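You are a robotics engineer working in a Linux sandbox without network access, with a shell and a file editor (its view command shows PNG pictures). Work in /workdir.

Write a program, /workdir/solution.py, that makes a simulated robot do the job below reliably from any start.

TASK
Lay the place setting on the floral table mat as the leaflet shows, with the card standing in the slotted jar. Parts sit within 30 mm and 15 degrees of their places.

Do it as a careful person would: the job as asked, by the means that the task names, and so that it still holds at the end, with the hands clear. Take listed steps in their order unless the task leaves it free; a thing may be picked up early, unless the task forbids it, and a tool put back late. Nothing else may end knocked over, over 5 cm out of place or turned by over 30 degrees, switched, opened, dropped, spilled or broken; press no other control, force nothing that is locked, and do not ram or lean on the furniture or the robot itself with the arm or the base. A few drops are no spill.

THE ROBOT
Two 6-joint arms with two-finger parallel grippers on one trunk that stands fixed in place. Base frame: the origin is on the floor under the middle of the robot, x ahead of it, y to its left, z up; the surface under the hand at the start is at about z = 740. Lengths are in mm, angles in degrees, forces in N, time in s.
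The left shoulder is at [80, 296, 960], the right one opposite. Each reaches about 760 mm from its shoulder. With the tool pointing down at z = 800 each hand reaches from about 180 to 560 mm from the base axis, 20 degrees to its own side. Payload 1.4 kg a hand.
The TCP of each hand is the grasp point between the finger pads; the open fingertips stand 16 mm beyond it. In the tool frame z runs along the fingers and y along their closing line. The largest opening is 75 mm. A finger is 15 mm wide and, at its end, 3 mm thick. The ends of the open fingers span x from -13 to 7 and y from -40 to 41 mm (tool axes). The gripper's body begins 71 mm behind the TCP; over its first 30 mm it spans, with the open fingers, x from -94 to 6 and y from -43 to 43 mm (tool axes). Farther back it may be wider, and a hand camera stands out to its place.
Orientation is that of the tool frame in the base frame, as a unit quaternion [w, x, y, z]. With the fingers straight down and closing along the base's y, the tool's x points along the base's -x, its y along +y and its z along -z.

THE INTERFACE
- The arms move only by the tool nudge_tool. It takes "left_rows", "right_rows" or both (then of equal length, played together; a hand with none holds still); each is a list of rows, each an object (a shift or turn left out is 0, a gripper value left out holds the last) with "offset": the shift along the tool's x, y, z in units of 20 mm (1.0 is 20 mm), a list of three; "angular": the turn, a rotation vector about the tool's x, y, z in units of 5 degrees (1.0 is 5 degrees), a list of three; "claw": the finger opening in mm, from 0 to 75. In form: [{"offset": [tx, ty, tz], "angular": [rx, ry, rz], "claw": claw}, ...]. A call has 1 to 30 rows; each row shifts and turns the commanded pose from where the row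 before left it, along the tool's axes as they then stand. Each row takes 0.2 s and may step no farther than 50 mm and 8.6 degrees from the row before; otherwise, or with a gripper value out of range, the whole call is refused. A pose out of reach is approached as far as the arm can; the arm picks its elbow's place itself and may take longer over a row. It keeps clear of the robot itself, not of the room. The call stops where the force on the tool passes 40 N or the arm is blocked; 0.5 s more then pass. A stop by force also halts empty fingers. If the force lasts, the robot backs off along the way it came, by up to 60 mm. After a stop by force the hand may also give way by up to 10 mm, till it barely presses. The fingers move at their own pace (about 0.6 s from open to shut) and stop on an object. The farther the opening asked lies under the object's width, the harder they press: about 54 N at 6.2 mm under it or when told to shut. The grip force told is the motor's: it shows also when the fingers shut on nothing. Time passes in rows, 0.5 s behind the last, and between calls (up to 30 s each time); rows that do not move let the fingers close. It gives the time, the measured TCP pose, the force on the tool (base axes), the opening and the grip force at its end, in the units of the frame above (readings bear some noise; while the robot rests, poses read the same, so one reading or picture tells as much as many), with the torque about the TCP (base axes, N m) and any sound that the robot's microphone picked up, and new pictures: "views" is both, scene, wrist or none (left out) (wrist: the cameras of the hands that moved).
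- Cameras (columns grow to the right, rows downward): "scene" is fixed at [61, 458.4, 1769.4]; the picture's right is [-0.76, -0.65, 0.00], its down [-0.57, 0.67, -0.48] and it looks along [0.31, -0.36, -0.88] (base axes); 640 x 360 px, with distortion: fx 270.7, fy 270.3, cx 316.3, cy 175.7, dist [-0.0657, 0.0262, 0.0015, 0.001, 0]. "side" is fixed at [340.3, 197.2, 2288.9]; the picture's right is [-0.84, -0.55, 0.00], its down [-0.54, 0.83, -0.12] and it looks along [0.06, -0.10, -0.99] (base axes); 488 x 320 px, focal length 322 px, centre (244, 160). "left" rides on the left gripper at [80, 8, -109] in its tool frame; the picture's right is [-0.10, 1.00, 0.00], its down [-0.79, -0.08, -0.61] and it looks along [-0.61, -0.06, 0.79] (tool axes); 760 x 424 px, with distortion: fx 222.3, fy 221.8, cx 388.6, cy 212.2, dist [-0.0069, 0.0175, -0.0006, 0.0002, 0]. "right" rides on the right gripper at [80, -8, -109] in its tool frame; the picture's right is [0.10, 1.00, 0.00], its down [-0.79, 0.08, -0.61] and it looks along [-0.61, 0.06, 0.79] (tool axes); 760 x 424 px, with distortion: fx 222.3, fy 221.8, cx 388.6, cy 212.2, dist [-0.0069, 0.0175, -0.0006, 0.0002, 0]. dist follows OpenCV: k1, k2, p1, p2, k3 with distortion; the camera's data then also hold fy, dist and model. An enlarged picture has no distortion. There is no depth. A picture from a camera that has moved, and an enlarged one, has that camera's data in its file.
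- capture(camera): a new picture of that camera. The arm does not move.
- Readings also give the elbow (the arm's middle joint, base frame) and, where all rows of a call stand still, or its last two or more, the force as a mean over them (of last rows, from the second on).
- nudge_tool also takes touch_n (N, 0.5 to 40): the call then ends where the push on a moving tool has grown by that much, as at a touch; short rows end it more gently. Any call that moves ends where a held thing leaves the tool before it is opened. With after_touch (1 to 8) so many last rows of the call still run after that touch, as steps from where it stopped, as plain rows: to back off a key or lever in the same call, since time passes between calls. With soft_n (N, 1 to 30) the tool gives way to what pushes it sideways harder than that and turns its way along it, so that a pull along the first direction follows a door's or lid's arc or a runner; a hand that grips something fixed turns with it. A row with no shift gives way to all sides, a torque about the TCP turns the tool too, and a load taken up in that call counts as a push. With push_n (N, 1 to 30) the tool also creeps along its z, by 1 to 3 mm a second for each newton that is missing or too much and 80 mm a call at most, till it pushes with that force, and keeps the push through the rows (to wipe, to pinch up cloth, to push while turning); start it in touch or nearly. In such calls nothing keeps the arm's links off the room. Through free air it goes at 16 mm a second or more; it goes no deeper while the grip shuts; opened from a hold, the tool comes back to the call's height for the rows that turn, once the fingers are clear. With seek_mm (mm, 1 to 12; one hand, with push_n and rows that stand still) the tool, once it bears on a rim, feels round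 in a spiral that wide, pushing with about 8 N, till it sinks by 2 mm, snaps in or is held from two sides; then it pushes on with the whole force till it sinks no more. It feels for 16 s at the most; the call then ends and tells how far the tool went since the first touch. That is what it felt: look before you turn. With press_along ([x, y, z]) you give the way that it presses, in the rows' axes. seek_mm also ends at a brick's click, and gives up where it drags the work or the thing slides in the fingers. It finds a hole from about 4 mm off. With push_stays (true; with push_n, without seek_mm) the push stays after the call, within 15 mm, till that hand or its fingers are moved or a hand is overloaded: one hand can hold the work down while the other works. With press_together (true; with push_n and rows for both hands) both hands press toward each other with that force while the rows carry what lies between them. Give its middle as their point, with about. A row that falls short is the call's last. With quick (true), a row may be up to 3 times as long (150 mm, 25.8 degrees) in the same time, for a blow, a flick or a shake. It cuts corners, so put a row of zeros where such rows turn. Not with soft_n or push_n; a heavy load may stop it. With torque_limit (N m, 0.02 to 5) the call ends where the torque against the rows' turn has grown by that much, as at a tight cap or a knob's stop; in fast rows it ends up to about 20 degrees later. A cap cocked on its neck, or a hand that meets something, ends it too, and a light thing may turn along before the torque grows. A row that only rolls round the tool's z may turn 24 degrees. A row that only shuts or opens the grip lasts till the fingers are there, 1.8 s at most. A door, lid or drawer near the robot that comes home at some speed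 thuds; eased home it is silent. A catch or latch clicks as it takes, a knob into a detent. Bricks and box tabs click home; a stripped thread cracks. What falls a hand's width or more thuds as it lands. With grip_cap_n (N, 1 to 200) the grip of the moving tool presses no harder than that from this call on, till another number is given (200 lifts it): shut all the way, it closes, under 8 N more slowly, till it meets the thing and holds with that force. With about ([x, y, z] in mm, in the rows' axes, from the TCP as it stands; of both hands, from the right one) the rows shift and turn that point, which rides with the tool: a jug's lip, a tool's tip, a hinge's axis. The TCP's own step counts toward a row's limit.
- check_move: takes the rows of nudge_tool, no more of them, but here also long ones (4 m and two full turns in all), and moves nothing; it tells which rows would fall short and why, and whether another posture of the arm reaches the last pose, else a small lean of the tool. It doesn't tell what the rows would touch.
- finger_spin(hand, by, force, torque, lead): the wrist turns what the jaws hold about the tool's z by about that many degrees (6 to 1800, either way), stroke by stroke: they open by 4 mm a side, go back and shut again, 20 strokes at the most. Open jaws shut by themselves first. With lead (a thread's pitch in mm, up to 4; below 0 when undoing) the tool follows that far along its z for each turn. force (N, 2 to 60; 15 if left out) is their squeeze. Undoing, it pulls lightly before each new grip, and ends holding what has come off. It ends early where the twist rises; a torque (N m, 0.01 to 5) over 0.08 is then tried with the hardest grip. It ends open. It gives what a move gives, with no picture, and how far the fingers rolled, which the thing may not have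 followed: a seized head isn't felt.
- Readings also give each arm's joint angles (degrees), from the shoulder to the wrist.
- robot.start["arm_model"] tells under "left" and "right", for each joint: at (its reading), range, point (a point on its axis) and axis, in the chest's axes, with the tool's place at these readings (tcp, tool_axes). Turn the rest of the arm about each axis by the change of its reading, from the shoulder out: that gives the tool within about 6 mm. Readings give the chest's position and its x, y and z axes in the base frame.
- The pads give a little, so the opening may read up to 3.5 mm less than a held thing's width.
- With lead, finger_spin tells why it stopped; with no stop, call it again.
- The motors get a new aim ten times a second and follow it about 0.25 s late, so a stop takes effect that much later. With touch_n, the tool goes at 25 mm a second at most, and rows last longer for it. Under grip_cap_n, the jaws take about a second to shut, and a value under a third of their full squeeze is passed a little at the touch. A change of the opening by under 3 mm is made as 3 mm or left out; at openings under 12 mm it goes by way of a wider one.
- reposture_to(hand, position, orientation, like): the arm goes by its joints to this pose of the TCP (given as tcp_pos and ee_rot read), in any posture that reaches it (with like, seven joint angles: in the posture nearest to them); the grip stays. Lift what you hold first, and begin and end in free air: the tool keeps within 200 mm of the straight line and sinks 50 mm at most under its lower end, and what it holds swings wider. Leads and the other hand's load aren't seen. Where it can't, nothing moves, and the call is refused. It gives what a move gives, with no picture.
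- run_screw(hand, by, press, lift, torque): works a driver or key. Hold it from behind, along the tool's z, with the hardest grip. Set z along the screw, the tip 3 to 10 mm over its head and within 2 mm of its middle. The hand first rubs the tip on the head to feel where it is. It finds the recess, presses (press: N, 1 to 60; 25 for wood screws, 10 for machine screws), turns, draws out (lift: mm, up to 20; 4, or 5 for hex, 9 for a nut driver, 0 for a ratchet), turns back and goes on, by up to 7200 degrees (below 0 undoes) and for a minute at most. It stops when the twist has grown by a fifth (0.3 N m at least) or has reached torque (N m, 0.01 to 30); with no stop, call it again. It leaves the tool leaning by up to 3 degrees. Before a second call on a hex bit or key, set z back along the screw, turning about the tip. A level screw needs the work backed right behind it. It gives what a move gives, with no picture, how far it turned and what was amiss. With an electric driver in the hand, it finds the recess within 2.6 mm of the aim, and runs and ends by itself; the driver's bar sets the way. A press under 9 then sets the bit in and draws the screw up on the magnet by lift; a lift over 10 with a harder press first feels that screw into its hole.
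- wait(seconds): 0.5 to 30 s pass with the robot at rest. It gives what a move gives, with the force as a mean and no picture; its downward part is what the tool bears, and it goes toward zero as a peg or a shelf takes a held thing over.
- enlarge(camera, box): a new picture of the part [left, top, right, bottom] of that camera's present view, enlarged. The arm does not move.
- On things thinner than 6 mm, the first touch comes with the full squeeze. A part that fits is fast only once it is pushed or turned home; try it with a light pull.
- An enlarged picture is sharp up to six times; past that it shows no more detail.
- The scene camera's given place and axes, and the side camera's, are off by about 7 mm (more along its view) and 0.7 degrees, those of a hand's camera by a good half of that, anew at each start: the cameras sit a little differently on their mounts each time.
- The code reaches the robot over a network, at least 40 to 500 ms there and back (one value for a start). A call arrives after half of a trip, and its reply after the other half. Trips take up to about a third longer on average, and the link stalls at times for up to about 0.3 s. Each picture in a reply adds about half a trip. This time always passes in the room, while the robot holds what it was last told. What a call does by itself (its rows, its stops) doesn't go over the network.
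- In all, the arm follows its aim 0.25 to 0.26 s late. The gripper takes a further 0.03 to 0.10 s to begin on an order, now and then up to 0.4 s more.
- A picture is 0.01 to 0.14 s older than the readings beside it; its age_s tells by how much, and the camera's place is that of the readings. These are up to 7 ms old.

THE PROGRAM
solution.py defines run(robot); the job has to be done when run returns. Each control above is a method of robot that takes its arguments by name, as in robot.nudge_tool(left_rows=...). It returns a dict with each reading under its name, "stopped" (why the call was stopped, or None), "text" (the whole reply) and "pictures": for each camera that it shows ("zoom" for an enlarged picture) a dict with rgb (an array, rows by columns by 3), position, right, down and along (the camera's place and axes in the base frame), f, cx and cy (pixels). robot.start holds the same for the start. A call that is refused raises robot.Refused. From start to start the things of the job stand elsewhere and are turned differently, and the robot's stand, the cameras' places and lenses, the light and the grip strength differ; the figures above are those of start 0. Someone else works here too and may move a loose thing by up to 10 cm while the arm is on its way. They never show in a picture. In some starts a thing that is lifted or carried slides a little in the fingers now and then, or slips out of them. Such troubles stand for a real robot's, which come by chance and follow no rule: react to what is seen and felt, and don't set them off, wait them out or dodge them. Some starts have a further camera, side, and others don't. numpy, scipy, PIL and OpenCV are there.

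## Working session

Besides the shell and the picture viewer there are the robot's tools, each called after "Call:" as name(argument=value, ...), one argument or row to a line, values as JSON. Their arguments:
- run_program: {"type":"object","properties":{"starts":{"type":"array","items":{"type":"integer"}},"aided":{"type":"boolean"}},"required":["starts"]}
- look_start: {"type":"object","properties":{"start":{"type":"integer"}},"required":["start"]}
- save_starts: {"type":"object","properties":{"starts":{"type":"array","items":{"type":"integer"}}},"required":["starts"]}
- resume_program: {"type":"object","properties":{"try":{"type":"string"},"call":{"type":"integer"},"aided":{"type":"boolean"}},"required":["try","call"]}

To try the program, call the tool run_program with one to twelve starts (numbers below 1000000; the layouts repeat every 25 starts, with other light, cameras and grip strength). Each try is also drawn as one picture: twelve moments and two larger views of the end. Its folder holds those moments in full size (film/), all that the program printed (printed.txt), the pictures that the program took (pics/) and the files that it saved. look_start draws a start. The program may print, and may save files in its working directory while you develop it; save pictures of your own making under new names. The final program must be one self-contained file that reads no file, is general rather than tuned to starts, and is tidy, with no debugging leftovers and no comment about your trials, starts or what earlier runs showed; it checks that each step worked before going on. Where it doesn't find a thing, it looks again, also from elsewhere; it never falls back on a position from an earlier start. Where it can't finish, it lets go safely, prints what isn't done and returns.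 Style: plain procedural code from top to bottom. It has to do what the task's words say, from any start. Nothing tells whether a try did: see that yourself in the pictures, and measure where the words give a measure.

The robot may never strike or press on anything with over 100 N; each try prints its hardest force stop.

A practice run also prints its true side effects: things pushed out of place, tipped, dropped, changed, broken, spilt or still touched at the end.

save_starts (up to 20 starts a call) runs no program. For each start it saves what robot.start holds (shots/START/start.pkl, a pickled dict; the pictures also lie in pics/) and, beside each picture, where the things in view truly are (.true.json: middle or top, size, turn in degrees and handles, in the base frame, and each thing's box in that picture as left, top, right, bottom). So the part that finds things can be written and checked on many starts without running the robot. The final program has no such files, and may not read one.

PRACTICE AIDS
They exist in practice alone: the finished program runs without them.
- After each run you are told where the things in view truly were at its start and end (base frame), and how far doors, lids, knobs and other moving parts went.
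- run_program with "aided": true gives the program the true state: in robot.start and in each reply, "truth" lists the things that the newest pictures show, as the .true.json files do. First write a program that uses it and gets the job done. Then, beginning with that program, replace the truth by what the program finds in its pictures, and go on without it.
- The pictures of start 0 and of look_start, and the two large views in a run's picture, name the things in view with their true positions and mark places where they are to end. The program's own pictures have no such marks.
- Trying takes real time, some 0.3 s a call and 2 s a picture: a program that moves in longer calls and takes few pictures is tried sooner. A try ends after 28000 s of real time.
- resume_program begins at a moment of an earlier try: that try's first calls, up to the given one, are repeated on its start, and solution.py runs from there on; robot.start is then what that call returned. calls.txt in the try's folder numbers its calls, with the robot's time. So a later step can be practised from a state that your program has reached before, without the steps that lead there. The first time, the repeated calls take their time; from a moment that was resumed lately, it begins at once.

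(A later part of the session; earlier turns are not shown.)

```bash
cd /workdir; cat $(ls -td runs/* | head -1)/log.txt | grep -v capture | cut -c1-200
```

```text
#1 t2 l n5 [ 260.3  392.5 1010.5] miss [ 1.4 -0.6  0.1] q [ 25. -12. 108.  72.  -0.  -1.] F [1.1, -0.3, 0.8] op 74.9 0.1   
#2 t4 r n6 [ 258.4 -392.5 1010.9] miss [-0.5  0.6  0.6] q [-25. -12. 108.  72.   0.  -0.] F [2.4, -0.9, 1.3] op 74.9 0.1   
#3 t10 l n24 [ 332.2  114.3 1264.2] miss [-0.   1.3 -1.9] q [-45. -15.  75.  67.  -9. 109.] F [-1.1, 0.5, -2.7] op 74.9 0.0   
#5 t17 l n6 [ 254.8  -32.4 1169.4] miss [-1.3 -0.7  1.4] q [-82.   6.  78.  64. -45.  75.] F [1.4, 3.2, -2.0] op 74.9 0.2   
#7 t26 l n30 [ 438.4  138.6 1130. ] miss [ -46.9 -104.2  -48.1] q [ -4.  13.  73.  67.  40. -75.] F [-1.7, -0.1, -1.7] op 74.9 0.0   
#8 t28 l n7 [ 484.   241.4 1178. ] miss [-1.4 -1.4 -0.1] q [  14.   15.   73.   66.   59. -111.] F [0.0, -0.4, -0.6] op 74.9 0.1   
#10 t34 l n15 [ 177.9  -26.6 1119. ] miss [ 1.8 -1.1 -1.2] q [-53.   4.  77.  75.  25. -56.] F [-0.6, 0.4, -0.7] op 74.9 0.1   
#12 t42 l n21 [ 338.5  340.2 1256.9] miss [ 0.1 -2.8  0.3] q [ 26. -19.  75.  75.  48. 100.] F [-0.1, 0.3, -2.5] op 74.9 0.0   
#14 t48 l n13 [ 237.4   11.8 1079.4] miss [1.  0.7 0.2] q [-82. -24. 132.  19. -39. 108.] F [0.7, 0.2, 0.9] op 74.9 0.1   
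#16 t58 l n30 [280.9  50.4 997.6] miss [-24.6 -15.3 -27.8] q [-24. -11. 131.  22.  42. -65.] F [-0.6, -0.5, -1.1] op 74.9 0.0   
#17 t60 l n4 [ 304.6   64.3 1025.2] miss [-0.9 -1.4 -0.2] q [-16.  -9. 131.  22.  52. -88.] F [-2.3, 0.0, -0.4] op 74.9 0.2   
#19 t67 l n16 [ 263.5  409.7 1057.8] miss [ 0.6 -1.1 -0.7] q [  67.  -21.  121.   85.   46. -112.] F [0.8, 1.5, -0.3] op 74.9 0.0   
#21 t76 l n22 [ 255.6  395.2 1008.4] miss [-1.4 -0.5 -0.3] q [ 25. -12. 108.  72.   0.  -0.] F [-2.3, -1.6, -2.1] op 74.9 0.0   
#22 t81 r n24 [ 283.4 -111.2 1240.4] miss [ 0.3  1.1 -0.1] q [ 61. -11.  69.  83.  24. -92.] F [0.1, -0.4, -1.5] op 74.9 0.0   
#24 t94 r n30 [ 316.4 -153.5 1179.9] miss [-13.7   8.9  -7.6] q [  2.  -9.  83.  79. -40.  77.] F [-0.8, -0.6, 0.2] op 74.9 0.1   
#25 t95 r n2 [ 330.  -162.5 1188.2] miss [-0.1 -0.1  0.7] q [ -2.  -9.  84.  78. -44.  89.] F [-0.4, -0.6, -0.3] op 74.9 0.0   
#27 t108 r n30 [262.5 -70.9 984.9] miss [ 38.6 -52.7   0.9] q [ 68.  -8. 118.  49.  20. -69.] F [-0.1, -1.5, -1.3] op 74.9 0.1   
#28 t110 r n7 [224.1 -19.  983.2] miss [ 0.2 -0.9 -0.9] q [  84.   -7.  126.   43.   35. -106.] F [0.5, -0.1, 0.4] op 74.9 0.0   
#30 t121 r n30 [ 188.1  -21.9 1092.7] miss [ 1.   0.3 -3.1] q [ 56. -14.  96.  66.  -2.  86.] F [-0.5, 1.8, 0.7] op 74.9 0.0   
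#32 t130 r n22 [ 240.4 -442.6 1037.3] miss [-0.5  0.  -0.4] q [-82. -21. 131.  74. -53. 105.] F [-0.2, -0.1, -1.9] op 74.9 0.1   
#34 t140 r n30 [ 272.4 -401.7 1152.4] miss [-24.5 -10.  -54. ] q [-48. -21.  89.  82. -47. -71.] F [-0.1, 0.6, -1.5] op 74.9 0.1   
#35 t142 r n6 [ 296.8 -394.  1204.8] miss [-0.1 -2.3 -1.6] q [ -42.  -21.   81.   84.  -46. -106.] F [0.3, 0.7, -3.1] op 74.9 0.0   
#37 t148 r n10 [ 424.  -178.6 1053.2] miss [-0.2 -1.3 -0.4] q [  18.  -15.  117.   33.  -15. -109.] F [-0.2, -1.3, -0.5] op 74.9 0.0   
#39 t154 r n5 [ 501.7  -42.7 1020.6] miss [1.6 1.5 0.1] q [  32.   35.   52.   72.   -8. -109.] F [-1.8, -1.7, -2.1] op 74.9 0.0   
left [-0.3  0.2  0.2 -0.1 -1.4 -1.2 -3.5 -3.9  0.5 -0.  -1.1 -0.  -3.7 -0.4 -1.   0.  -0.1 -0.   0.   0.1  0.2  0.6]
right [ 0.3  0.2 -0.   2.5  1.8 -4.7  3.5  3.9 -1.3 -0.2 -0.8  0.   3.4 -0.9 -0.6  0.   0.1 -0.   0.   0.   0.2  0.8]
[361.7 -53.4 745.    0.    0.   -0.2] [366.0, -50.0, 742.0] 62.102040768
left 78 78 0.08
left 85 85 0.07
left 75 75 0.22
left 81 81 0.14
left 70 70 0.09
left 86 86 0.2
left 69 69 0.19
left 71 71 0.14
right 86 86 0.15
right 77 77 0.21
right 82 82 0.29
right 81 81 0.2
right 71 71 0.21
right 83 83 0.11
right 79 79 0.28
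right 84 84 0.25
```

```bash
cd /workdir && ls && ls src tools runs && cat build.sh && cat src/10_base.py
```

```text
build.sh
pics
runs
shots
solution.py
src
start0
tools
view
runs:
002_start1
004_start3
005_start5
006_start5
007_start2
007_start5
007_start7
008_start5
009_start2
010_start5

src:
10_base.py
20_room.py
30_motion.py
40_camera.py
85_start.py

tools:
devhook.py
fit2.py
fitmodel.py
handview.py
lib0.py
lib1.py
main_cal.py
matfit.py
mont.py
rooms.py
summ.py
summ2.py
tmpl.py
tmpl2.py
zm.py
#!/bin/bash
# build.sh [dev main]: join the sources into solution.py, optionally with the development harness
cat src/*.py > solution.py
if [ -n "$1" ]; then cat tools/devhook.py "$@" >> solution.py; fi
python3 -c "import ast;ast.parse(open('solution.py').read())"
"""Lay the place setting on the floral mat in the order and at the places that the leaflet shows.

Lengths are in mm and angles in degrees. Poses are 4 x 4 matrices in the base frame, alone or stacked.
A thing's frame has its origin at the middle of its underside, with z up and x along its heading.
"""
from types import SimpleNamespace

import cv2
import numpy as np
from numpy.linalg import inv, norm
from scipy.ndimage import map_coordinates
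from scipy.optimize import least_squares, minimize
from scipy.spatial.transform import Rotation

HANDS = ("left", "right")
TABLE = 740.0
MAT_TOP = TABLE + 5
MAT_HALF = np.array([175.0, 230.0])
MAT_LINE = np.array([166.6, 221.0])

# The leaflet's steps: place of each part on the mat (away from the diner, to the left, up).
PLACES = {
    "big plate": (-20, 0, 0),
    "small plate": (-20, 0, 4),
    "bowl": (-20, 0, 8),
    "fork": (-48, 180, 0),
    "spoon": (-50, -180, 0),
    "glass": (120, -170, 0),
    "jar": (120, 170, 0),
    "card": (120, 170, 30),
}

S = SimpleNamespace()


class Unfinished(Exception):
    """A step could not be done."""


# ---------------------------------------------------------------- poses

def turn(axis, degrees):
    angle = np.radians(np.asarray(degrees, float))
    pose = np.zeros(angle.shape + (4, 4))
    i, j = (axis + 1) % 3, (axis + 2) % 3
    pose[..., axis, axis] = pose[..., 3, 3] = 1
    pose[..., i, i] = pose[..., j, j] = np.cos(angle)
    pose[..., j, i], pose[..., i, j] = np.sin(angle), -np.sin(angle)
    return pose


def shift(x, y, z):
    offset = np.stack(np.broadcast_arrays(x, y, z), -1)
    pose = np.tile(np.eye(4), offset.shape[:-1] + (1, 1))
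    pose[..., :3, 3] = offset
    return pose


def standing(x, y, z, yaw=0.0):
    return shift(x, y, z) @ turn(2, yaw)


def from_vector(vector):
    """The pose of a shift followed by a rotation vector."""
    pose = shift(*vector[:3])
    pose[:3, :3] = Rotation.from_rotvec(vector[3:6], degrees=True).as_matrix()
    return pose


def to_vector(pose):
    return np.r_[pose[:3, 3], Rotation.from_matrix(pose[:3, :3]).as_rotvec(degrees=True)]


def apply(pose, points):
    return np.asarray(points, float) @ np.swapaxes(pose[..., :3, :3], -1, -2) + pose[..., None, :3, 3]


def yaw_of(pose):
    return np.degrees(np.arctan2(pose[1, 0], pose[0, 0]))


def wrap(angle, period=360):
    return (angle + period / 2) % period - period / 2


def apart(a, b):
    """The level distance between two poses."""
    return norm(a[..., :2, 3] - b[..., :2, 3], axis=-1)


def grid(*axes):
    return np.stack(np.meshgrid(*axes, indexing="ij"), -1).reshape(-1, len(axes)).astype(float)


def ring(radius, z=0.0, count=36):
    angle = np.linspace(0, 2 * np.pi, count, endpoint=False)
    return np.c_[radius * np.cos(angle), radius * np.sin(angle), np.full(count, z)]


def between(a, b, step):
    """Poses on the straight way from a to b, at most step mm and step / 5 degrees apart."""
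    rotation = to_vector(inv(a) @ b)[3:]
    count = int(np.ceil(max(norm(b[:3, 3] - a[:3, 3]) / step, 5 * norm(rotation) / step, 1)))
    return np.array([shift(*(t * (b - a)[:3, 3])) @ a @ from_vector(np.r_[0, 0, 0, t * rotation])
                     for t in np.linspace(0, 1, count + 1)[1:]])


# ---------------------------------------------------------------- arm model

SIDE = {"left": 1, "right": -1}
LINKS = ((2, (20, 0, 0)), (1, (0, 0, 264)), (1, (-60, 0, 245)), (1, (0, 0, 74)), (0, (0, 0, 0)), (2, (44, 0, 166.3)))
JOINT_LOW = np.array([-125, -45, 27, -85, -85, -115])
JOINT_HIGH = np.array([125, 112, 152, 85, 85, 115])
FINGERS_DOWN = turn(1, 180)

# What the motors do not tell: joint offsets, pose of the arm's foot, pose of the camera on the hand, sag.
ERROR_MEAN = np.r_[np.zeros(10), -1.1, np.zeros(7), 0.04, 0.04, 0.2, 0.6]
ERROR_SPREAD = np.r_[0.6, 0.6, 0.6, 3, 2.5, 3, 12, 5, 3, 0.3, 0.4, 0.2, 3, 3, 4, 0.3, 0.3, 0.1, 0.02, 0.04, 0.2, 0.4]
BACKLASH = np.array([0, 0.01, 0.01, 0.15, 0.08, 0.08])


def foot(hand, error=None):
    pose = shift(60, 300 * SIDE[hand], 960)
    return pose if error is None else pose @ from_vector(error[6:12])


def chain(joints):
    """The frame at the end of each link, from the arm's foot."""
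    frames = [np.eye(4)]
    for index, (axis, length) in enumerate(LINKS):
        frames.append(frames[-1] @ turn(axis, joints[..., index]) @ shift(*length))
    return frames[1:]


def solve_joints(tool):
    """Joint angles for a tool pose given from the arm's foot. Out of reach the elbow comes out straight."""
    wrist = tool[..., :3, 3] - 44 * tool[..., :3, 0] - 166.3 * tool[..., :3, 2]
    swing = np.degrees(np.arctan2(wrist[..., 1], wrist[..., 0]))
    local = turn(2, -swing) @ tool
    pitch = np.arctan2(local[..., 0, 2], local[..., 2, 2]) % (2 * np.pi)
    out = np.hypot(wrist[..., 0], wrist[..., 1]) - 20 - 74 * np.sin(pitch)
    up = wrist[..., 2] - 74 * np.cos(pitch)
    upper, fore = 264, np.hypot(60, 245)
    bend = np.arccos(np.clip((out ** 2 + up ** 2 - upper ** 2 - fore ** 2) / (2 * upper * fore), -1, 1))
    shoulder = np.arctan2(out, up) - np.arctan2(fore * np.sin(bend), upper + fore * np.cos(bend))
    elbow = bend + np.arctan2(60, 245)
    lean = -np.arcsin(np.clip(local[..., 1, 2], -1, 1))
    roll = np.arctan2(local[..., 1, 0], local[..., 1, 1])
    return np.degrees(np.stack([np.radians(swing), shoulder, elbow, pitch - shoulder - elbow, lean, roll], -1))


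def joint_error(joints, error):
    """True minus read joint angles: offset, sag under the arm's weight, and play."""
    frames = chain(joints)
    pivots = [np.zeros(3)] + [frame[..., :3, 3] for frame in frames[:5]]
    masses = ((0, pivots[1]), (1.2, (pivots[1] + pivots[2]) / 2), (1.0, (pivots[2] + pivots[3]) / 2),
              (0.4, (pivots[3] + pivots[4]) / 2), (0.4, pivots[4]), (0.8, (frames[5] @ [-35, 0, -100, 1])[..., :3]))
    torque = np.zeros(joints.shape)
    for index in range(1, 6):
        lever = sum(mass * (centre - pivots[index]) for mass, centre in masses[index:])
        axis = frames[index][..., :3, LINKS[index][0]]
        torque[..., index] = 9.81e-3 * (axis[..., 1] * lever[..., 0] - axis[..., 0] * lever[..., 1])
    return error[:6] + np.r_[0, error[18:22], 0.2] * torque + BACKLASH * np.tanh(torque / 0.05)


def true_tool(hand, joints, error=None):
    """Where the tool really is at these read joint angles."""
    error = S.error[hand] if error is None else error
    return foot(hand, error) @ chain(joints + joint_error(joints, error))[-1]


def true_camera(hand, joints, error=None):
    error = S.error[hand] if error is None else error
    return true_tool(hand, joints, error) @ from_vector(error[12:18]) @ S.mount[hand]


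def joints_for(hand, tool):
    """The read joint angles at which the tool really has this pose."""
    joints = solve_joints(inv(foot(hand, S.error[hand])) @ tool)
    return joints - joint_error(joints, S.error[hand])


def joint_margin(joints):
    return np.minimum(joints - JOINT_LOW, JOINT_HIGH - joints).min(-1)
```

```bash
cd /workdir && cat src/20_room.py src/30_motion.py
```

```text
# ---------------------------------------------------------------- shapes and clearance

# Round things: a profile of (radius, height) and its half thickness.
PROFILES = {
    "big plate": (((0, 2), (88, 2), (133, 18)), 2),
    "small plate": (((0, 2), (62, 2), (103, 18)), 2),
    "big riser": (((0, 15), (52, 15)), 15),
    "small riser": (((0, 15), (42, 15)), 15),
    "bowl": (((0, 3), (26, 3), (47, 24), (58, 46), (64, 65)), 2.5),
    "glass": (((0, 2), (29, 2), (29, 98)), 2),
    "jar": (((0, 20), (0, 22)), 23),
}
# Other things: boxes from their low to their high corner.
BOXES = {
    "fork": (((-97, -6.5, 0), (30, 6.5, 13)), ((30, -13, 0), (98, 13, 10))),
    "spoon": (((-96, -6.5, 0), (32, 6.5, 13)), ((32, -20, 0), (97, 20, 12))),
    "card": (((-1, -40, 0), (1, 40, 55)),),
    "block": (((-20, -50, 0), (20, 50, 20)),),
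    "rest": (((-50, -85, 0), (50, 85, 18)),),
    "mat": (((-175, -230, -5), (175, 230, 0)),),
    "trunk": (((-130, -420, 850), (125, 420, 920)), ((-130, -90, 0), (100, 90, 850))),
    "walls": (((-900, 640, -900), (900, 999, 900)), ((495, -999, -900), (999, 999, 900))),
    "unseen": (((-400, -700, 0), (500, 700, 110)), ((205, -320, 0), (500, 320, 280))),
}
LEAFLET_LEAN = 27.0


def distance_to(name, local):
    """Distance to a thing from points in its own frame; negative inside."""
    if name in PROFILES:
        profile, thickness = PROFILES[name]
        radius, height = np.hypot(local[..., 0], local[..., 1]), local[..., 2]
        nearest = np.inf
        for (r0, z0), (r1, z1) in zip(profile, profile[1:]):
            t = np.clip(((radius - r0) * (r1 - r0) + (height - z0) * (z1 - z0)) / ((r1 - r0) ** 2 + (z1 - z0) ** 2), 0, 1)
            nearest = np.minimum(nearest, np.hypot(radius - r0 - t * (r1 - r0), height - z0 - t * (z1 - z0)))
        return nearest - thickness
    if name == "leaflet":
        face = turn(1, LEAFLET_LEAN)[:3, 0]
        beyond = [np.stack([-local @ face, np.abs(local[..., 1]) - 210, local[..., 2] - 265], -1)]
    else:
        beyond = [np.maximum(np.array(low) - local, local - np.array(high)) for low, high in BOXES[name]]
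    return np.min([norm(np.maximum(b, 0), axis=-1) + np.minimum(b.max(-1), 0) for b in beyond], axis=0)


def surface_points(name):
    """Points that outline a thing, in its own frame."""
    if name in PROFILES:
        profile, thickness = PROFILES[name]
        if name == "jar":
            return np.vstack([ring(15, 0, 8), ring(23, 21, 12), ring(15, 43, 8)])
        return np.vstack([ring(r + thickness, max(z - thickness, 0), 8 + int(r / 4)) for r, z in profile[1:]])
    return np.vstack([grid(*[np.linspace(a, b, 2 + int((b - a) / 20)) for a, b in zip(low, high)])
                      for low, high in BOXES[name]])


def finger_points(opening, side):
    outline = np.array([(7, 16), (-4, 16), (7, 6), (-12, 6), (7, -5), (-21, -5), (7, -17), (-29, -17), (7, -30),
                        (-40, -30), (7, -43), (-25, -43), (-58, -43), (7, -57), (-25, -57), (-60, -57), (-94, -52)])
    inner = np.full(len(outline), opening / 2)
    return np.vstack([np.c_[outline[:, 0], side * y, outline[:, 1]] for y in (inner, inner + 3 + 0.3 * (16 - outline[:, 1]))])


def hand_balls(opening):
    """The hand as balls (x, y, z, radius) in the tool frame; away from the fingertips they include a margin."""
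    fingers = np.vstack([finger_points(opening, side) for side in (-1, 1)])
    rail = grid((-91, -60, -28, 3), (-42, -14, 14, 42), (-68, -84))
    rest = [(-44, 0, -110, 34), (-44, 0, -140, 34), (-44, 0, -170, 36), (-82, 0, -98, 16),
            (10, 0, -124, 14), (35, 0, -124, 14), (60, 0, -124, 14), (87, 0, -117, 22)]
    return np.vstack([np.c_[fingers, np.clip(-fingers[:, 2] / 30, 0, 2)], np.c_[rail, np.full(len(rail), 5)], rest])


def arm_balls(hand, joints, opening):
    """Centres and radii of balls round the hand, the wrist and the forearm."""
    error = S.error[hand]
    frames = [foot(hand, error) @ frame for frame in chain(joints + joint_error(joints, error))]
    balls = hand_balls(opening)
    elbow, wrist = frames[1][..., None, :3, 3], frames[2][..., None, :3, 3]
    forearm = elbow + np.array([0, 0.3, 0.55, 0.8, 1])[:, None] * (wrist - elbow)
    centres = [apply(frames[5], balls[:, :3]), apply(frames[3], [(-58, 0, 0), (35, 0, -35)]), forearm]
    return np.concatenate(centres, -2), np.r_[balls[:, 3], 50, 34, 55, 50, 45, 45, 48]


def room_distance(points, ignore=()):
    """Distance from points to the table and to everything known to stand on it or round it."""
    nearest = points[..., 2] - TABLE
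    for name, pose in S.things.items():
        if name not in ignore:
            nearest = np.minimum(nearest, distance_to(name, (points - pose[:3, 3]) @ pose[:3, :3]))
    return nearest


def clearance(hand, joints, opening, ignore=()):
    """How far the arm stays from the room and from the other arm."""
    centres, radii = arm_balls(hand, joints, opening)
    nearest = (room_distance(centres, ignore) - radii).min(-1)
    other = HANDS[hand == "left"]
    others, sizes = arm_balls(other, S.aim[other], 0)
    big, large = radii > 20, sizes > 20
    gaps = norm(centres[..., big, None, :] - others[large], axis=-1) - radii[big, None] - sizes[large]
    return np.minimum(nearest, gaps.min((-1, -2)) - 70)


# ---------------------------------------------------------------- moving

def parked(hand):
    return np.array([25.0 * SIDE[hand], -12, 108, 72, 0, 0])


def read_joints(hand):
    """The joint angles that belong to the last read tool pose."""
    w, x, y, z = S.reading[hand + "_ee_rot"]
    tool = shift(*S.reading[hand + "_tcp_pos"])
    tool[:3, :3] = Rotation.from_quat([x, y, z, w]).as_matrix()
    return solve_joints(inv(foot(hand)) @ tool)


def tool_now(hand):
    return true_tool(hand, read_joints(hand))


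def opening_now(hand):
    return max(S.reading[hand + "_opening"], 0.0)


def row_between(a, b):
    step = to_vector(inv(a) @ b)
    return {"offset": (step[:3] / 20).tolist(), "angular": (step[3:] / 5).tolist()}


def send(hand, rows, **options):
    """Play rows on one hand. False if the arm was stopped or fell short."""
    for first in range(0, len(rows), 30):
        S.reading = S.robot.nudge_tool(**{hand + "_rows": rows[first:first + 30]}, **options)
        if S.reading["stopped"] or "out of reach" in S.reading["text"]:
            S.aim[hand] = read_joints(hand)
            return False
    return True


def follow(hand, joints, opening=None, **options):
    """Go through these joint angles, a row for each, or more where a step is too long for one."""
    poses = [chain(S.aim[hand])[-1]]
    for pose in chain(joints)[-1]:
        poses.extend(between(poses[-1], pose, 42))
    rows = [row_between(a, b) for a, b in zip(poses, poses[1:])]
    if opening is not None:
        rows[0]["claw"] = float(opening)
    S.aim[hand] = joints[-1]
    return send(hand, rows, **options)


def settle(hand, tolerance=1.5, tries=3):
    """Take up what the soft joints leave between the aim and the tool. Returns what is left."""
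    for attempt in range(tries + 1):
        now, wanted = chain(read_joints(hand))[-1], chain(S.aim[hand])[-1]
        miss = to_vector(inv(now) @ wanted)
        left = norm(miss[:3])
        if attempt == tries or (left < tolerance and norm(miss[3:]) < 0.8) or left > 60:
            return left
        poses = [now, *between(now, now @ from_vector(0.85 * miss), 10)]
        if not send(hand, [row_between(a, b) for a, b in zip(poses, poses[1:])] + [{}]):
            return left


def glide(hand, tool, step=12, opening=None, **options):
    """Move the tool straight to a true pose."""
    poses = between(true_tool(hand, S.aim[hand]), tool, step)
    return follow(hand, joints_for(hand, poses), opening, **options)


def set_fingers(hand, opening, **options):
    send(hand, [{"claw": float(opening)}], **options)
    return opening_now(hand)


def joint_line(*corners):
    """Joint angles along straight pieces through the corners, in steps that fit one row."""
    pieces = []
    for a, b in zip(corners, corners[1:]):
        poses = chain(np.linspace(a, b, 9))[-1]
        steps = np.array([to_vector(step) for step in inv(poses[:-1]) @ poses[1:]])
        count = 8 * max(norm(steps[:, :3], axis=1).max() / 38, norm(steps[:, 3:], axis=1).max() / 7.6)
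        pieces.append(np.linspace(a, b, int(count) + 2)[1:])
    return np.vstack(pieces)


def raised(hand, joints, height):
    """Joint angles with the tool higher up and, where that is out of reach, nearer."""
    tool = true_tool(hand, joints)
    inward = foot(hand)[:2, 3] - tool[:2, 3]
    for back in (0, 30, 70):
        higher = joints_for(hand, shift(*(back * inward / norm(inward)), height) @ tool)
        if joint_margin(higher) > 0:
            return higher
    return np.clip(higher, JOINT_LOW, JOINT_HIGH)


def find_way(hand, start, goal, opening):
    """A clear way for the empty hand, or None."""
    middle = np.array([(start[0] + goal[0]) / 2, 5, 90, 65, 0, 0])
    needed = min(12, clearance(hand, np.array([start, goal]), opening).min() - 1)
    routes = [[]] + [[raised(hand, start, a), raised(hand, goal, b)]
                     for a, b in ((0, 50), (50, 0), (50, 50), (0, 120), (120, 0), (120, 120))]
    routes += [[raised(hand, start, a), middle, raised(hand, goal, a)] for a in (0, 50, 120)]
    for route in routes:
        way = joint_line(start, *route, goal)
        checked = np.vstack([way, (way + np.vstack([start, way[:-1]])) / 2])
        if clearance(hand, checked, opening).min() >= needed:
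            return way
    return None


def travel(hand, goal, opening=None):
    """Take the empty hand to these joint angles, with the other hand out of the way."""
    other = HANDS[hand == "left"]
    if S.working == other:
        park(other)
    S.working = hand
    widest = max(opening_now(hand), opening or 0)
    way = find_way(hand, S.aim[hand], goal, widest)
    return way is not None and follow(hand, way, opening)


def park(hand):
    S.working = None
    for _ in range(3):
        if np.abs(S.aim[hand] - parked(hand)).max() < 1 or travel(hand, parked(hand)):
            break
        follow(hand, joint_line(S.aim[hand], raised(hand, S.aim[hand], 40)))
    S.working = None
```

```bash
cd /workdir && cat src/40_camera.py src/85_start.py tools/devhook.py tools/main_cal.py
```

```text
# ---------------------------------------------------------------- cameras

def given_pose(picture):
    pose = shift(*picture["position"])
    pose[:3, :3] = Rotation.from_matrix(np.c_[picture["right"], picture["down"], picture["along"]]).as_matrix()
    return pose


def to_pixels(lens, local):
    """Pixel coordinates of points given in the camera's frame."""
    depth = np.maximum(local[..., 2], 1.0)
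    x, y = np.clip(local[..., 0] / depth, -3, 3), np.clip(local[..., 1] / depth, -3, 3)
    k1, k2, p1, p2, k3 = lens.get("dist", np.zeros(5))
    r2 = x * x + y * y
    gain = 1 + r2 * (k1 + r2 * (k2 + r2 * k3))
    u = x * gain + 2 * p1 * x * y + p2 * (r2 + 2 * x * x)
    v = y * gain + 2 * p2 * x * y + p1 * (r2 + 2 * y * y)
    return np.stack([lens["cx"] + lens["f"] * u, lens["cy"] + lens.get("fy", lens["f"]) * v], -1)


def project(view, points):
    return to_pixels(view.lens, (points - view.pose[:3, 3]) @ view.pose[:3, :3])


def free_mask(hand, lens, opening):
    """Which pixels the hand's own fingers and body leave free."""
    mask = np.ones(lens["rgb"].shape[:2], np.uint8)
    mount = inv(from_vector(S.error[hand][12:18]) @ S.mount[hand])
    fingers = [finger_points(opening, side) for side in (-1, 1)]
    parts = [finger[finger[:, 0] > -45] for finger in fingers] + [finger[finger[:, 2] < -35] for finger in fingers]
    for part in parts + [grid((-94, 8), (-46, 46), (-62, -87)), grid((-73, -15), (-29, 29), (-87, -125))]:
        padded = (part[:, None] + grid(*[(-1.5, 1.5)] * 3)).reshape(-1, 3)
        cv2.fillConvexPoly(mask, cv2.convexHull(to_pixels(lens, apply(mount, padded)).astype(np.int32)), 0)
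    return mask


def in_mask(mask, pixels):
    u, v = np.rint(pixels[..., 0]).astype(int), np.rint(pixels[..., 1]).astype(int)
    inside = (u > 1) & (v > 1) & (u < mask.shape[1] - 2) & (v < mask.shape[0] - 2)
    return inside & (mask[np.where(inside, v, 0), np.where(inside, u, 0)] > 0)


def take_view(hand, points=None):
    """A picture from the hand's camera, enlarged round the points if there are any."""
    if points is None:
        lens = S.robot.capture(camera=hand)["pictures"][hand]
    else:
        size = np.array(S.lens[hand]["rgb"].shape[1::-1])
        pixels = np.clip(to_pixels(S.lens[hand], apply(inv(true_camera(hand, read_joints(hand))), points)), 0, size)
        half = size * np.clip((np.ptp(pixels, axis=0) / size).max(), 1 / 6, 1) / 2
        centre = np.clip((pixels.min(0) + pixels.max(0)) / 2, half, size - half)
        box = np.r_[centre - half, centre + half].round().astype(int).tolist()
        lens = S.robot.enlarge(camera=hand, box=box)["pictures"]["zoom"]
    joints = solve_joints(inv(foot(hand)) @ given_pose(lens) @ inv(S.mount[hand]))
    return SimpleNamespace(hand=hand, lens=lens, rgb=lens["rgb"].astype(np.float32), joints=joints,
                           pose=true_camera(hand, joints), free=free_mask(hand, lens, opening_now(hand)))


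def sample(image, pixels):
    """Values of an image at pixel coordinates of shape (rows, columns, 2)."""
    return cv2.remap(image, pixels.astype(np.float32), None, cv2.INTER_LINEAR, borderMode=cv2.BORDER_REPLICATE)


def posture_library(hand):
    """A spread of postures from which to pick the ones to look from."""
    random = np.random.default_rng(0)
    joints = random.uniform([-85, -25, 30, 0, -60, -112], [85, 75, 135, 0, 60, 112], (60000, 6))
    joints[:, 3] = random.uniform(105, 195, len(joints)) - joints[:, 1] - joints[:, 2]
    joints = joints[joint_margin(joints) > 0]
    tool = (foot(hand) @ chain(joints)[-1])[:, :3, 3]
    return joints[(tool[:, 2] > TABLE + 70) & (tool[:, 0] > 170) & (tool[:, 1] * SIDE[hand] > -200)]


def seen_share(hand, cameras, points):
    """For each camera pose, the share of the points that are in its picture and not behind the hand."""
    pixels = to_pixels(S.lens[hand], apply(inv(cameras), points))
    mask = cv2.erode(free_mask(hand, S.lens[hand], opening_now(hand)), np.ones((15, 15)), borderValue=0)
    mask[:, :70] = mask[:, -70:] = 0
    return in_mask(mask, pixels).mean(-1)


def go_to_cheapest(hand, cost, margin=20):
    """Travel to the cheapest posture of the library that is clear and can be reached."""
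    order = np.argsort(cost)[:300]
    postures = S.library[hand][order[np.isfinite(cost[order])]]
    for joints in postures[clearance(hand, postures, opening_now(hand)) > margin][:4]:
        if travel(hand, joints):
            return True
    return False


# ---------------------------------------------------------------- calibration on the mat

def mat_border(half):
    """Points along a rectangle in the mat's frame, and their outward normals."""
    points, normals = [], []
    for axis in (0, 1):
        for sign in (-1, 1):
            for t in np.linspace(-0.94, 0.94, 24):
                points.append(np.r_[np.roll([sign, t], axis) * half, 0])
                normals.append(np.r_[np.roll([sign, 0], axis), 0])
    return np.array(points), np.array(normals, float)


def paleness(view):
    """High on white and blue, low on wood and on dark things."""
    return np.log(view.rgb[..., 2] + 30)


def locate_mat(view):
    """Coarse search for the mat together with the wrist's offsets, by the mat's pale edge."""
    step = 5.0
    xs, ys = np.arange(60, 760, step), np.arange(-520, 520, step)
    floor = grid(xs, ys, [MAT_TOP]).reshape(len(xs), len(ys), 3)
    kernel = np.zeros(2 * (MAT_HALF / step).astype(int) + 9, np.float32)
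    kernel[:], kernel[4:-4, 4:-4], kernel[8:-8, 8:-8] = -1, 1, 0
    pale = cv2.GaussianBlur(paleness(view), (0, 0), 1.5)
    level = np.percentile(pale[view.free > 0], 90) - 0.35
    best = -np.inf
    for offsets in grid(*[(-6, -3, 0, 3, 6)] * 3):
        error = S.error[view.hand] + np.r_[0, 0, 0, offsets, np.zeros(16)]
        view.pose = true_camera(view.hand, view.joints, error)
        pixels = project(view, floor)
        top = np.clip(sample(pale, pixels) - level, -0.15, 0.15) * in_mask(view.free, pixels)
        score = cv2.filter2D(top.astype(np.float32), -1, kernel, borderType=cv2.BORDER_CONSTANT)
        if score.max() > best:
            best, found = score.max(), (error, floor.reshape(-1, 3)[score.argmax()])
    return found


def find_mat_line(view, mat, window):
    """Rays through the mat's blue border line, and the indices of the border points that they belong to."""
    points, normals = mat_border(MAT_LINE)
    steps = np.arange(-window - 15, window + 15.1, 0.25)
    pixels = project(view, apply(mat, points[:, None] + normals[:, None] * steps[:, None]))
    red, pale = sample(np.log(view.rgb[..., 0] + 30), pixels), sample(paleness(view), pixels)
    line = np.minimum(red[:, 40:-80], red[:, 80:-40]) - red[:, 60:-60]
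    line = np.minimum(line, 0.5) * (pale[:, 36:-84] - pale[:, 120:] > 0.15) * in_mask(view.free, pixels[:, 120:])
    line *= in_mask(view.free, pixels[:, 36:-84])
    near = np.abs(np.arange(line.shape[1]) - line.argmax(1)[:, None]) <= 14
    weight = np.clip(line - line.max(1, keepdims=True) / 2, 0, None) * near
    found = np.flatnonzero(line.max(1) > 0.06)
    offsets = (weight[found] @ steps[60:-60]) / weight[found].sum(1)
    rays = apply(inv(view.pose) @ mat, points[found] + normals[found] * offsets[:, None])
    return rays / norm(rays, axis=1, keepdims=True), found


def line_misses(camera, mat, rays, found):
    """By how much each ray passes the border line, in mm at a standard range."""
    points, normals = mat_border_line
    local = inv(mat) @ camera
    planes = np.cross(points[found] - local[:3, 3], np.cross(normals[found], [0, 0, 1]))
    return 300 * ((rays @ local[:3, :3].T) * planes).sum(1) / norm(planes, axis=1)


def fit_arms(views):
    """Fit both arms' errors and the mat's pose to the border line in all views."""
    size = len(ERROR_MEAN)

    def residuals(x):
        mat = standing(x[-3], x[-2], MAT_TOP, x[-1])
        parts = [x[-1:] / 3]
        for index, hand in enumerate(HANDS):
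            error = x[index * size:][:size]
            parts.append((error - ERROR_MEAN) / ERROR_SPREAD)
            own = [view for view in views if view.hand == hand]
            if own:
                cameras = true_camera(hand, np.array([view.joints for view in own]), error)
                for view, camera in zip(own, cameras):
                    miss = line_misses(camera, mat, *view.line)
                    parts.append(0.4 * miss / (1 + (miss / softness) ** 2) ** 0.35)
        return np.concatenate(parts)

    mat = S.things["mat"]
    x = np.r_[S.error["left"], S.error["right"], mat[:2, 3], yaw_of(mat)]
    for softness in (6.0, 2.0):
        x = least_squares(residuals, x, x_scale=np.r_[ERROR_SPREAD, ERROR_SPREAD, 10, 10, 1], max_nfev=4).x
    S.error = {"left": x[:size], "right": x[size:2 * size]}
    S.things["mat"] = standing(x[-3], x[-2], MAT_TOP, x[-1])
    for view in views:
        view.pose = true_camera(view.hand, view.joints)


def add_calibration_view(view, views):
    """Refit with one more view. False, with nothing changed, if the border line was not found in it."""
    before = dict(S.error), S.things["mat"]
    if not any(old.hand == view.hand for old in views):
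        S.error[view.hand], centre = locate_mat(view)
        if views:
            S.error[view.hand][6:8] += (S.things["mat"][:3, 3] - centre)[:2]
        else:
            S.things["mat"] = shift(*centre)
    view.pose = true_camera(view.hand, view.joints)
    for window in (22, 6):
        view.line = find_mat_line(view, S.things["mat"], window)
        fit_arms(views + [view])
    if (np.abs(line_misses(view.pose, S.things["mat"], *view.line)) < 2.5).sum() < 35:
        S.error, S.things["mat"] = before
        return False
    views.append(view)
    return True


def calibrate(hand, views):
    """Look at the mat from postures that differ as much as they can, and fit the arm's errors."""
    used, good = [], 0
    postures = S.library[hand]
    while good < 8:
        if len(used) >= 14:
            raise Unfinished(f"the {hand} camera does not find the mat")
        cameras = true_camera(hand, postures)
        share = seen_share(hand, cameras, apply(S.things["mat"], mat_border(MAT_HALF * (1.05 if good else 1.25))[0][::3]))
        distance = norm(cameras[:, :3, 3] - S.things["mat"][:3, 3], axis=1)
        steepness = (cameras[:, 2, 3] - MAT_TOP) / distance
        novelty = np.min([norm((postures - old) * [1.5, 1, 1, 1.2, 1.2, 0.6], axis=1) for old in used] or [0], axis=0)
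        cost = -250 * np.minimum(share, 0.8 if good else 1) - 100 * np.minimum(steepness, 0.85 if good else 1)
        cost -= np.minimum(novelty, 30 + 25 * good)
        if not go_to_cheapest(hand, cost):
            raise Unfinished(f"the {hand} arm cannot get a view of the mat")
        used.append(S.aim[hand])
        good += add_calibration_view(take_view(hand), views)


mat_border_line = mat_border(MAT_LINE)


def start_up(robot):
    S.robot, S.reading, S.working = robot, robot.start, None
    S.error = {hand: ERROR_MEAN.copy() for hand in HANDS}
    S.aim = {hand: read_joints(hand) for hand in HANDS}
    S.lens = {hand: robot.start["pictures"][hand] for hand in HANDS}
    S.mount = {hand: inv(foot(hand) @ chain(S.aim[hand])[-1]) @ given_pose(S.lens[hand]) for hand in HANDS}
    S.library = {hand: posture_library(hand) for hand in HANDS}
    S.things = {"trunk": np.eye(4), "mat": shift(390, 0, MAT_TOP), "unseen": shift(350, 0, TABLE)}
    for hand in HANDS:
        park(hand)
    views = []
    for hand in HANDS:
        calibrate(hand, views)
    S.things["walls"] = S.things["unseen"] = shift(0, 0, TABLE - MAT_TOP) @ S.things["mat"]
    return views


# ================================================================ development harness
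import pickle, time, traceback
np.set_printoptions(suppress=True, linewidth=200, precision=1)
_LOG = open("log.txt", "w")
def log(*a): print(*a, file=_LOG, flush=True)
TRUE_NAMES = {"blue-rimmed plate": "big plate", "small lattice plate": "small plate", "blue floral bowl": "bowl", "bamboo fork": "fork",
    "bamboo spoon": "spoon", "green glass": "glass", "slotted jar": "jar", "green-edged card": "card", "floral table mat": "mat",
    "card block": "block", "cutlery rest": "rest", "place setting leaflet": "leaflet"}
TRUTH = {}
VIEWS = []
def note_truth(r):
    for t in r.get("truth", []) or []:
        n = TRUE_NAMES.get(t["name"]) or (("big riser" if t["size"][0] > 120 else "small riser") if t["name"] == "plate riser" else t["name"])
        TRUTH[n] = t
def truth_pose(n, t=None):
    t = t or TRUTH[n]; c = t["centre"]
    if n == "mat": return standing(c[0], c[1], MAT_TOP, t["yaw"] + 90)
    P = standing(c[0], c[1], c[2] - t["size"][2] / 2, t["yaw"] + 90)
    if n == "leaflet": P = P @ shift(-96.5, 0, 0)
    if n in ("fork", "spoon") and t["tilt"]:
        P = standing(c[0], c[1], c[2], t["yaw"] + 90) @ turn(1, -t["tilt"]) @ shift(0, 0, -6.5)
    return P
def gauge(): return S.things["mat"] @ inv(truth_pose("mat"))
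def truth_here(n): return gauge() @ truth_pose(n)
class Spy:
    def __init__(s, robot): s.r = robot; s.start = robot.start; s.Refused = robot.Refused; s.n = 0; note_truth(robot.start)
    def __getattr__(s, name):
        def call(**k):
            r = getattr(s.r, name)(**k); s.n += 1; note_truth(r)
            if name == "nudge_tool":
                h = "left" if "left_rows" in k else "right"
                extra = [l for l in r["text"].split("\n") if not l.startswith(("clock", "left_", "right_", "chest", "left joints", "right joints"))]
                old = S.reading; S.reading = r; q = read_joints(h); S.reading = old
                T = true_tool(h, q); miss = T[:3, 3] - true_tool(h, S.aim[h])[:3, 3]
                log(f"#{s.n} t{r['clock']:.0f} {h[0]} n{len(k[h + '_rows'])}", T[:3, 3], "miss", miss, "q", q.round(0), "F", r[h + "_force"], "op", r[h + "_opening"], r[h + "_grip_force"],
                    {a: b for a, b in k.items() if "rows" not in a} or "", r["stopped"] or "", extra or "")
            elif name != "check_move": log(f"#{s.n} {name}", k)
            return r
        return call
_take_view = take_view
def take_view(*a, **k):
    v = _take_view(*a, **k); v.call = S.robot.n
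    VIEWS.append(dict(view=v, truth=dict(TRUTH), things=dict(S.things), call=S.robot.n, tag=getattr(S, "tag", None)))
    return v
def dump():
    out = []
    for d in VIEWS:
        v = d["view"]
        lens = {k: x for k, x in v.lens.items() if k != "rgb"}
        out.append(dict(d, view=dict(hand=v.hand, lens=lens, joints=v.joints, pose=true_camera(v.hand, v.joints), shape=v.free.shape, free=np.packbits(v.free))))
    pickle.dump(dict(views=out, error=S.error, mount=S.mount, things=S.things, truth=TRUTH), open("views.pkl", "wb"))
def run(robot):
    t=time.process_time()
    views = start_up(Spy(robot))
    for h in HANDS: log(h, S.error[h].round(2))
    log(to_vector(S.things["mat"]), TRUTH["mat"]["centre"], time.process_time()-t)
    for v in views:
        m = np.abs(line_misses(v.pose, S.things["mat"], *v.line)); log(v.hand, len(m), (m<2.5).sum(), np.median(m).round(2))
    dump()
```

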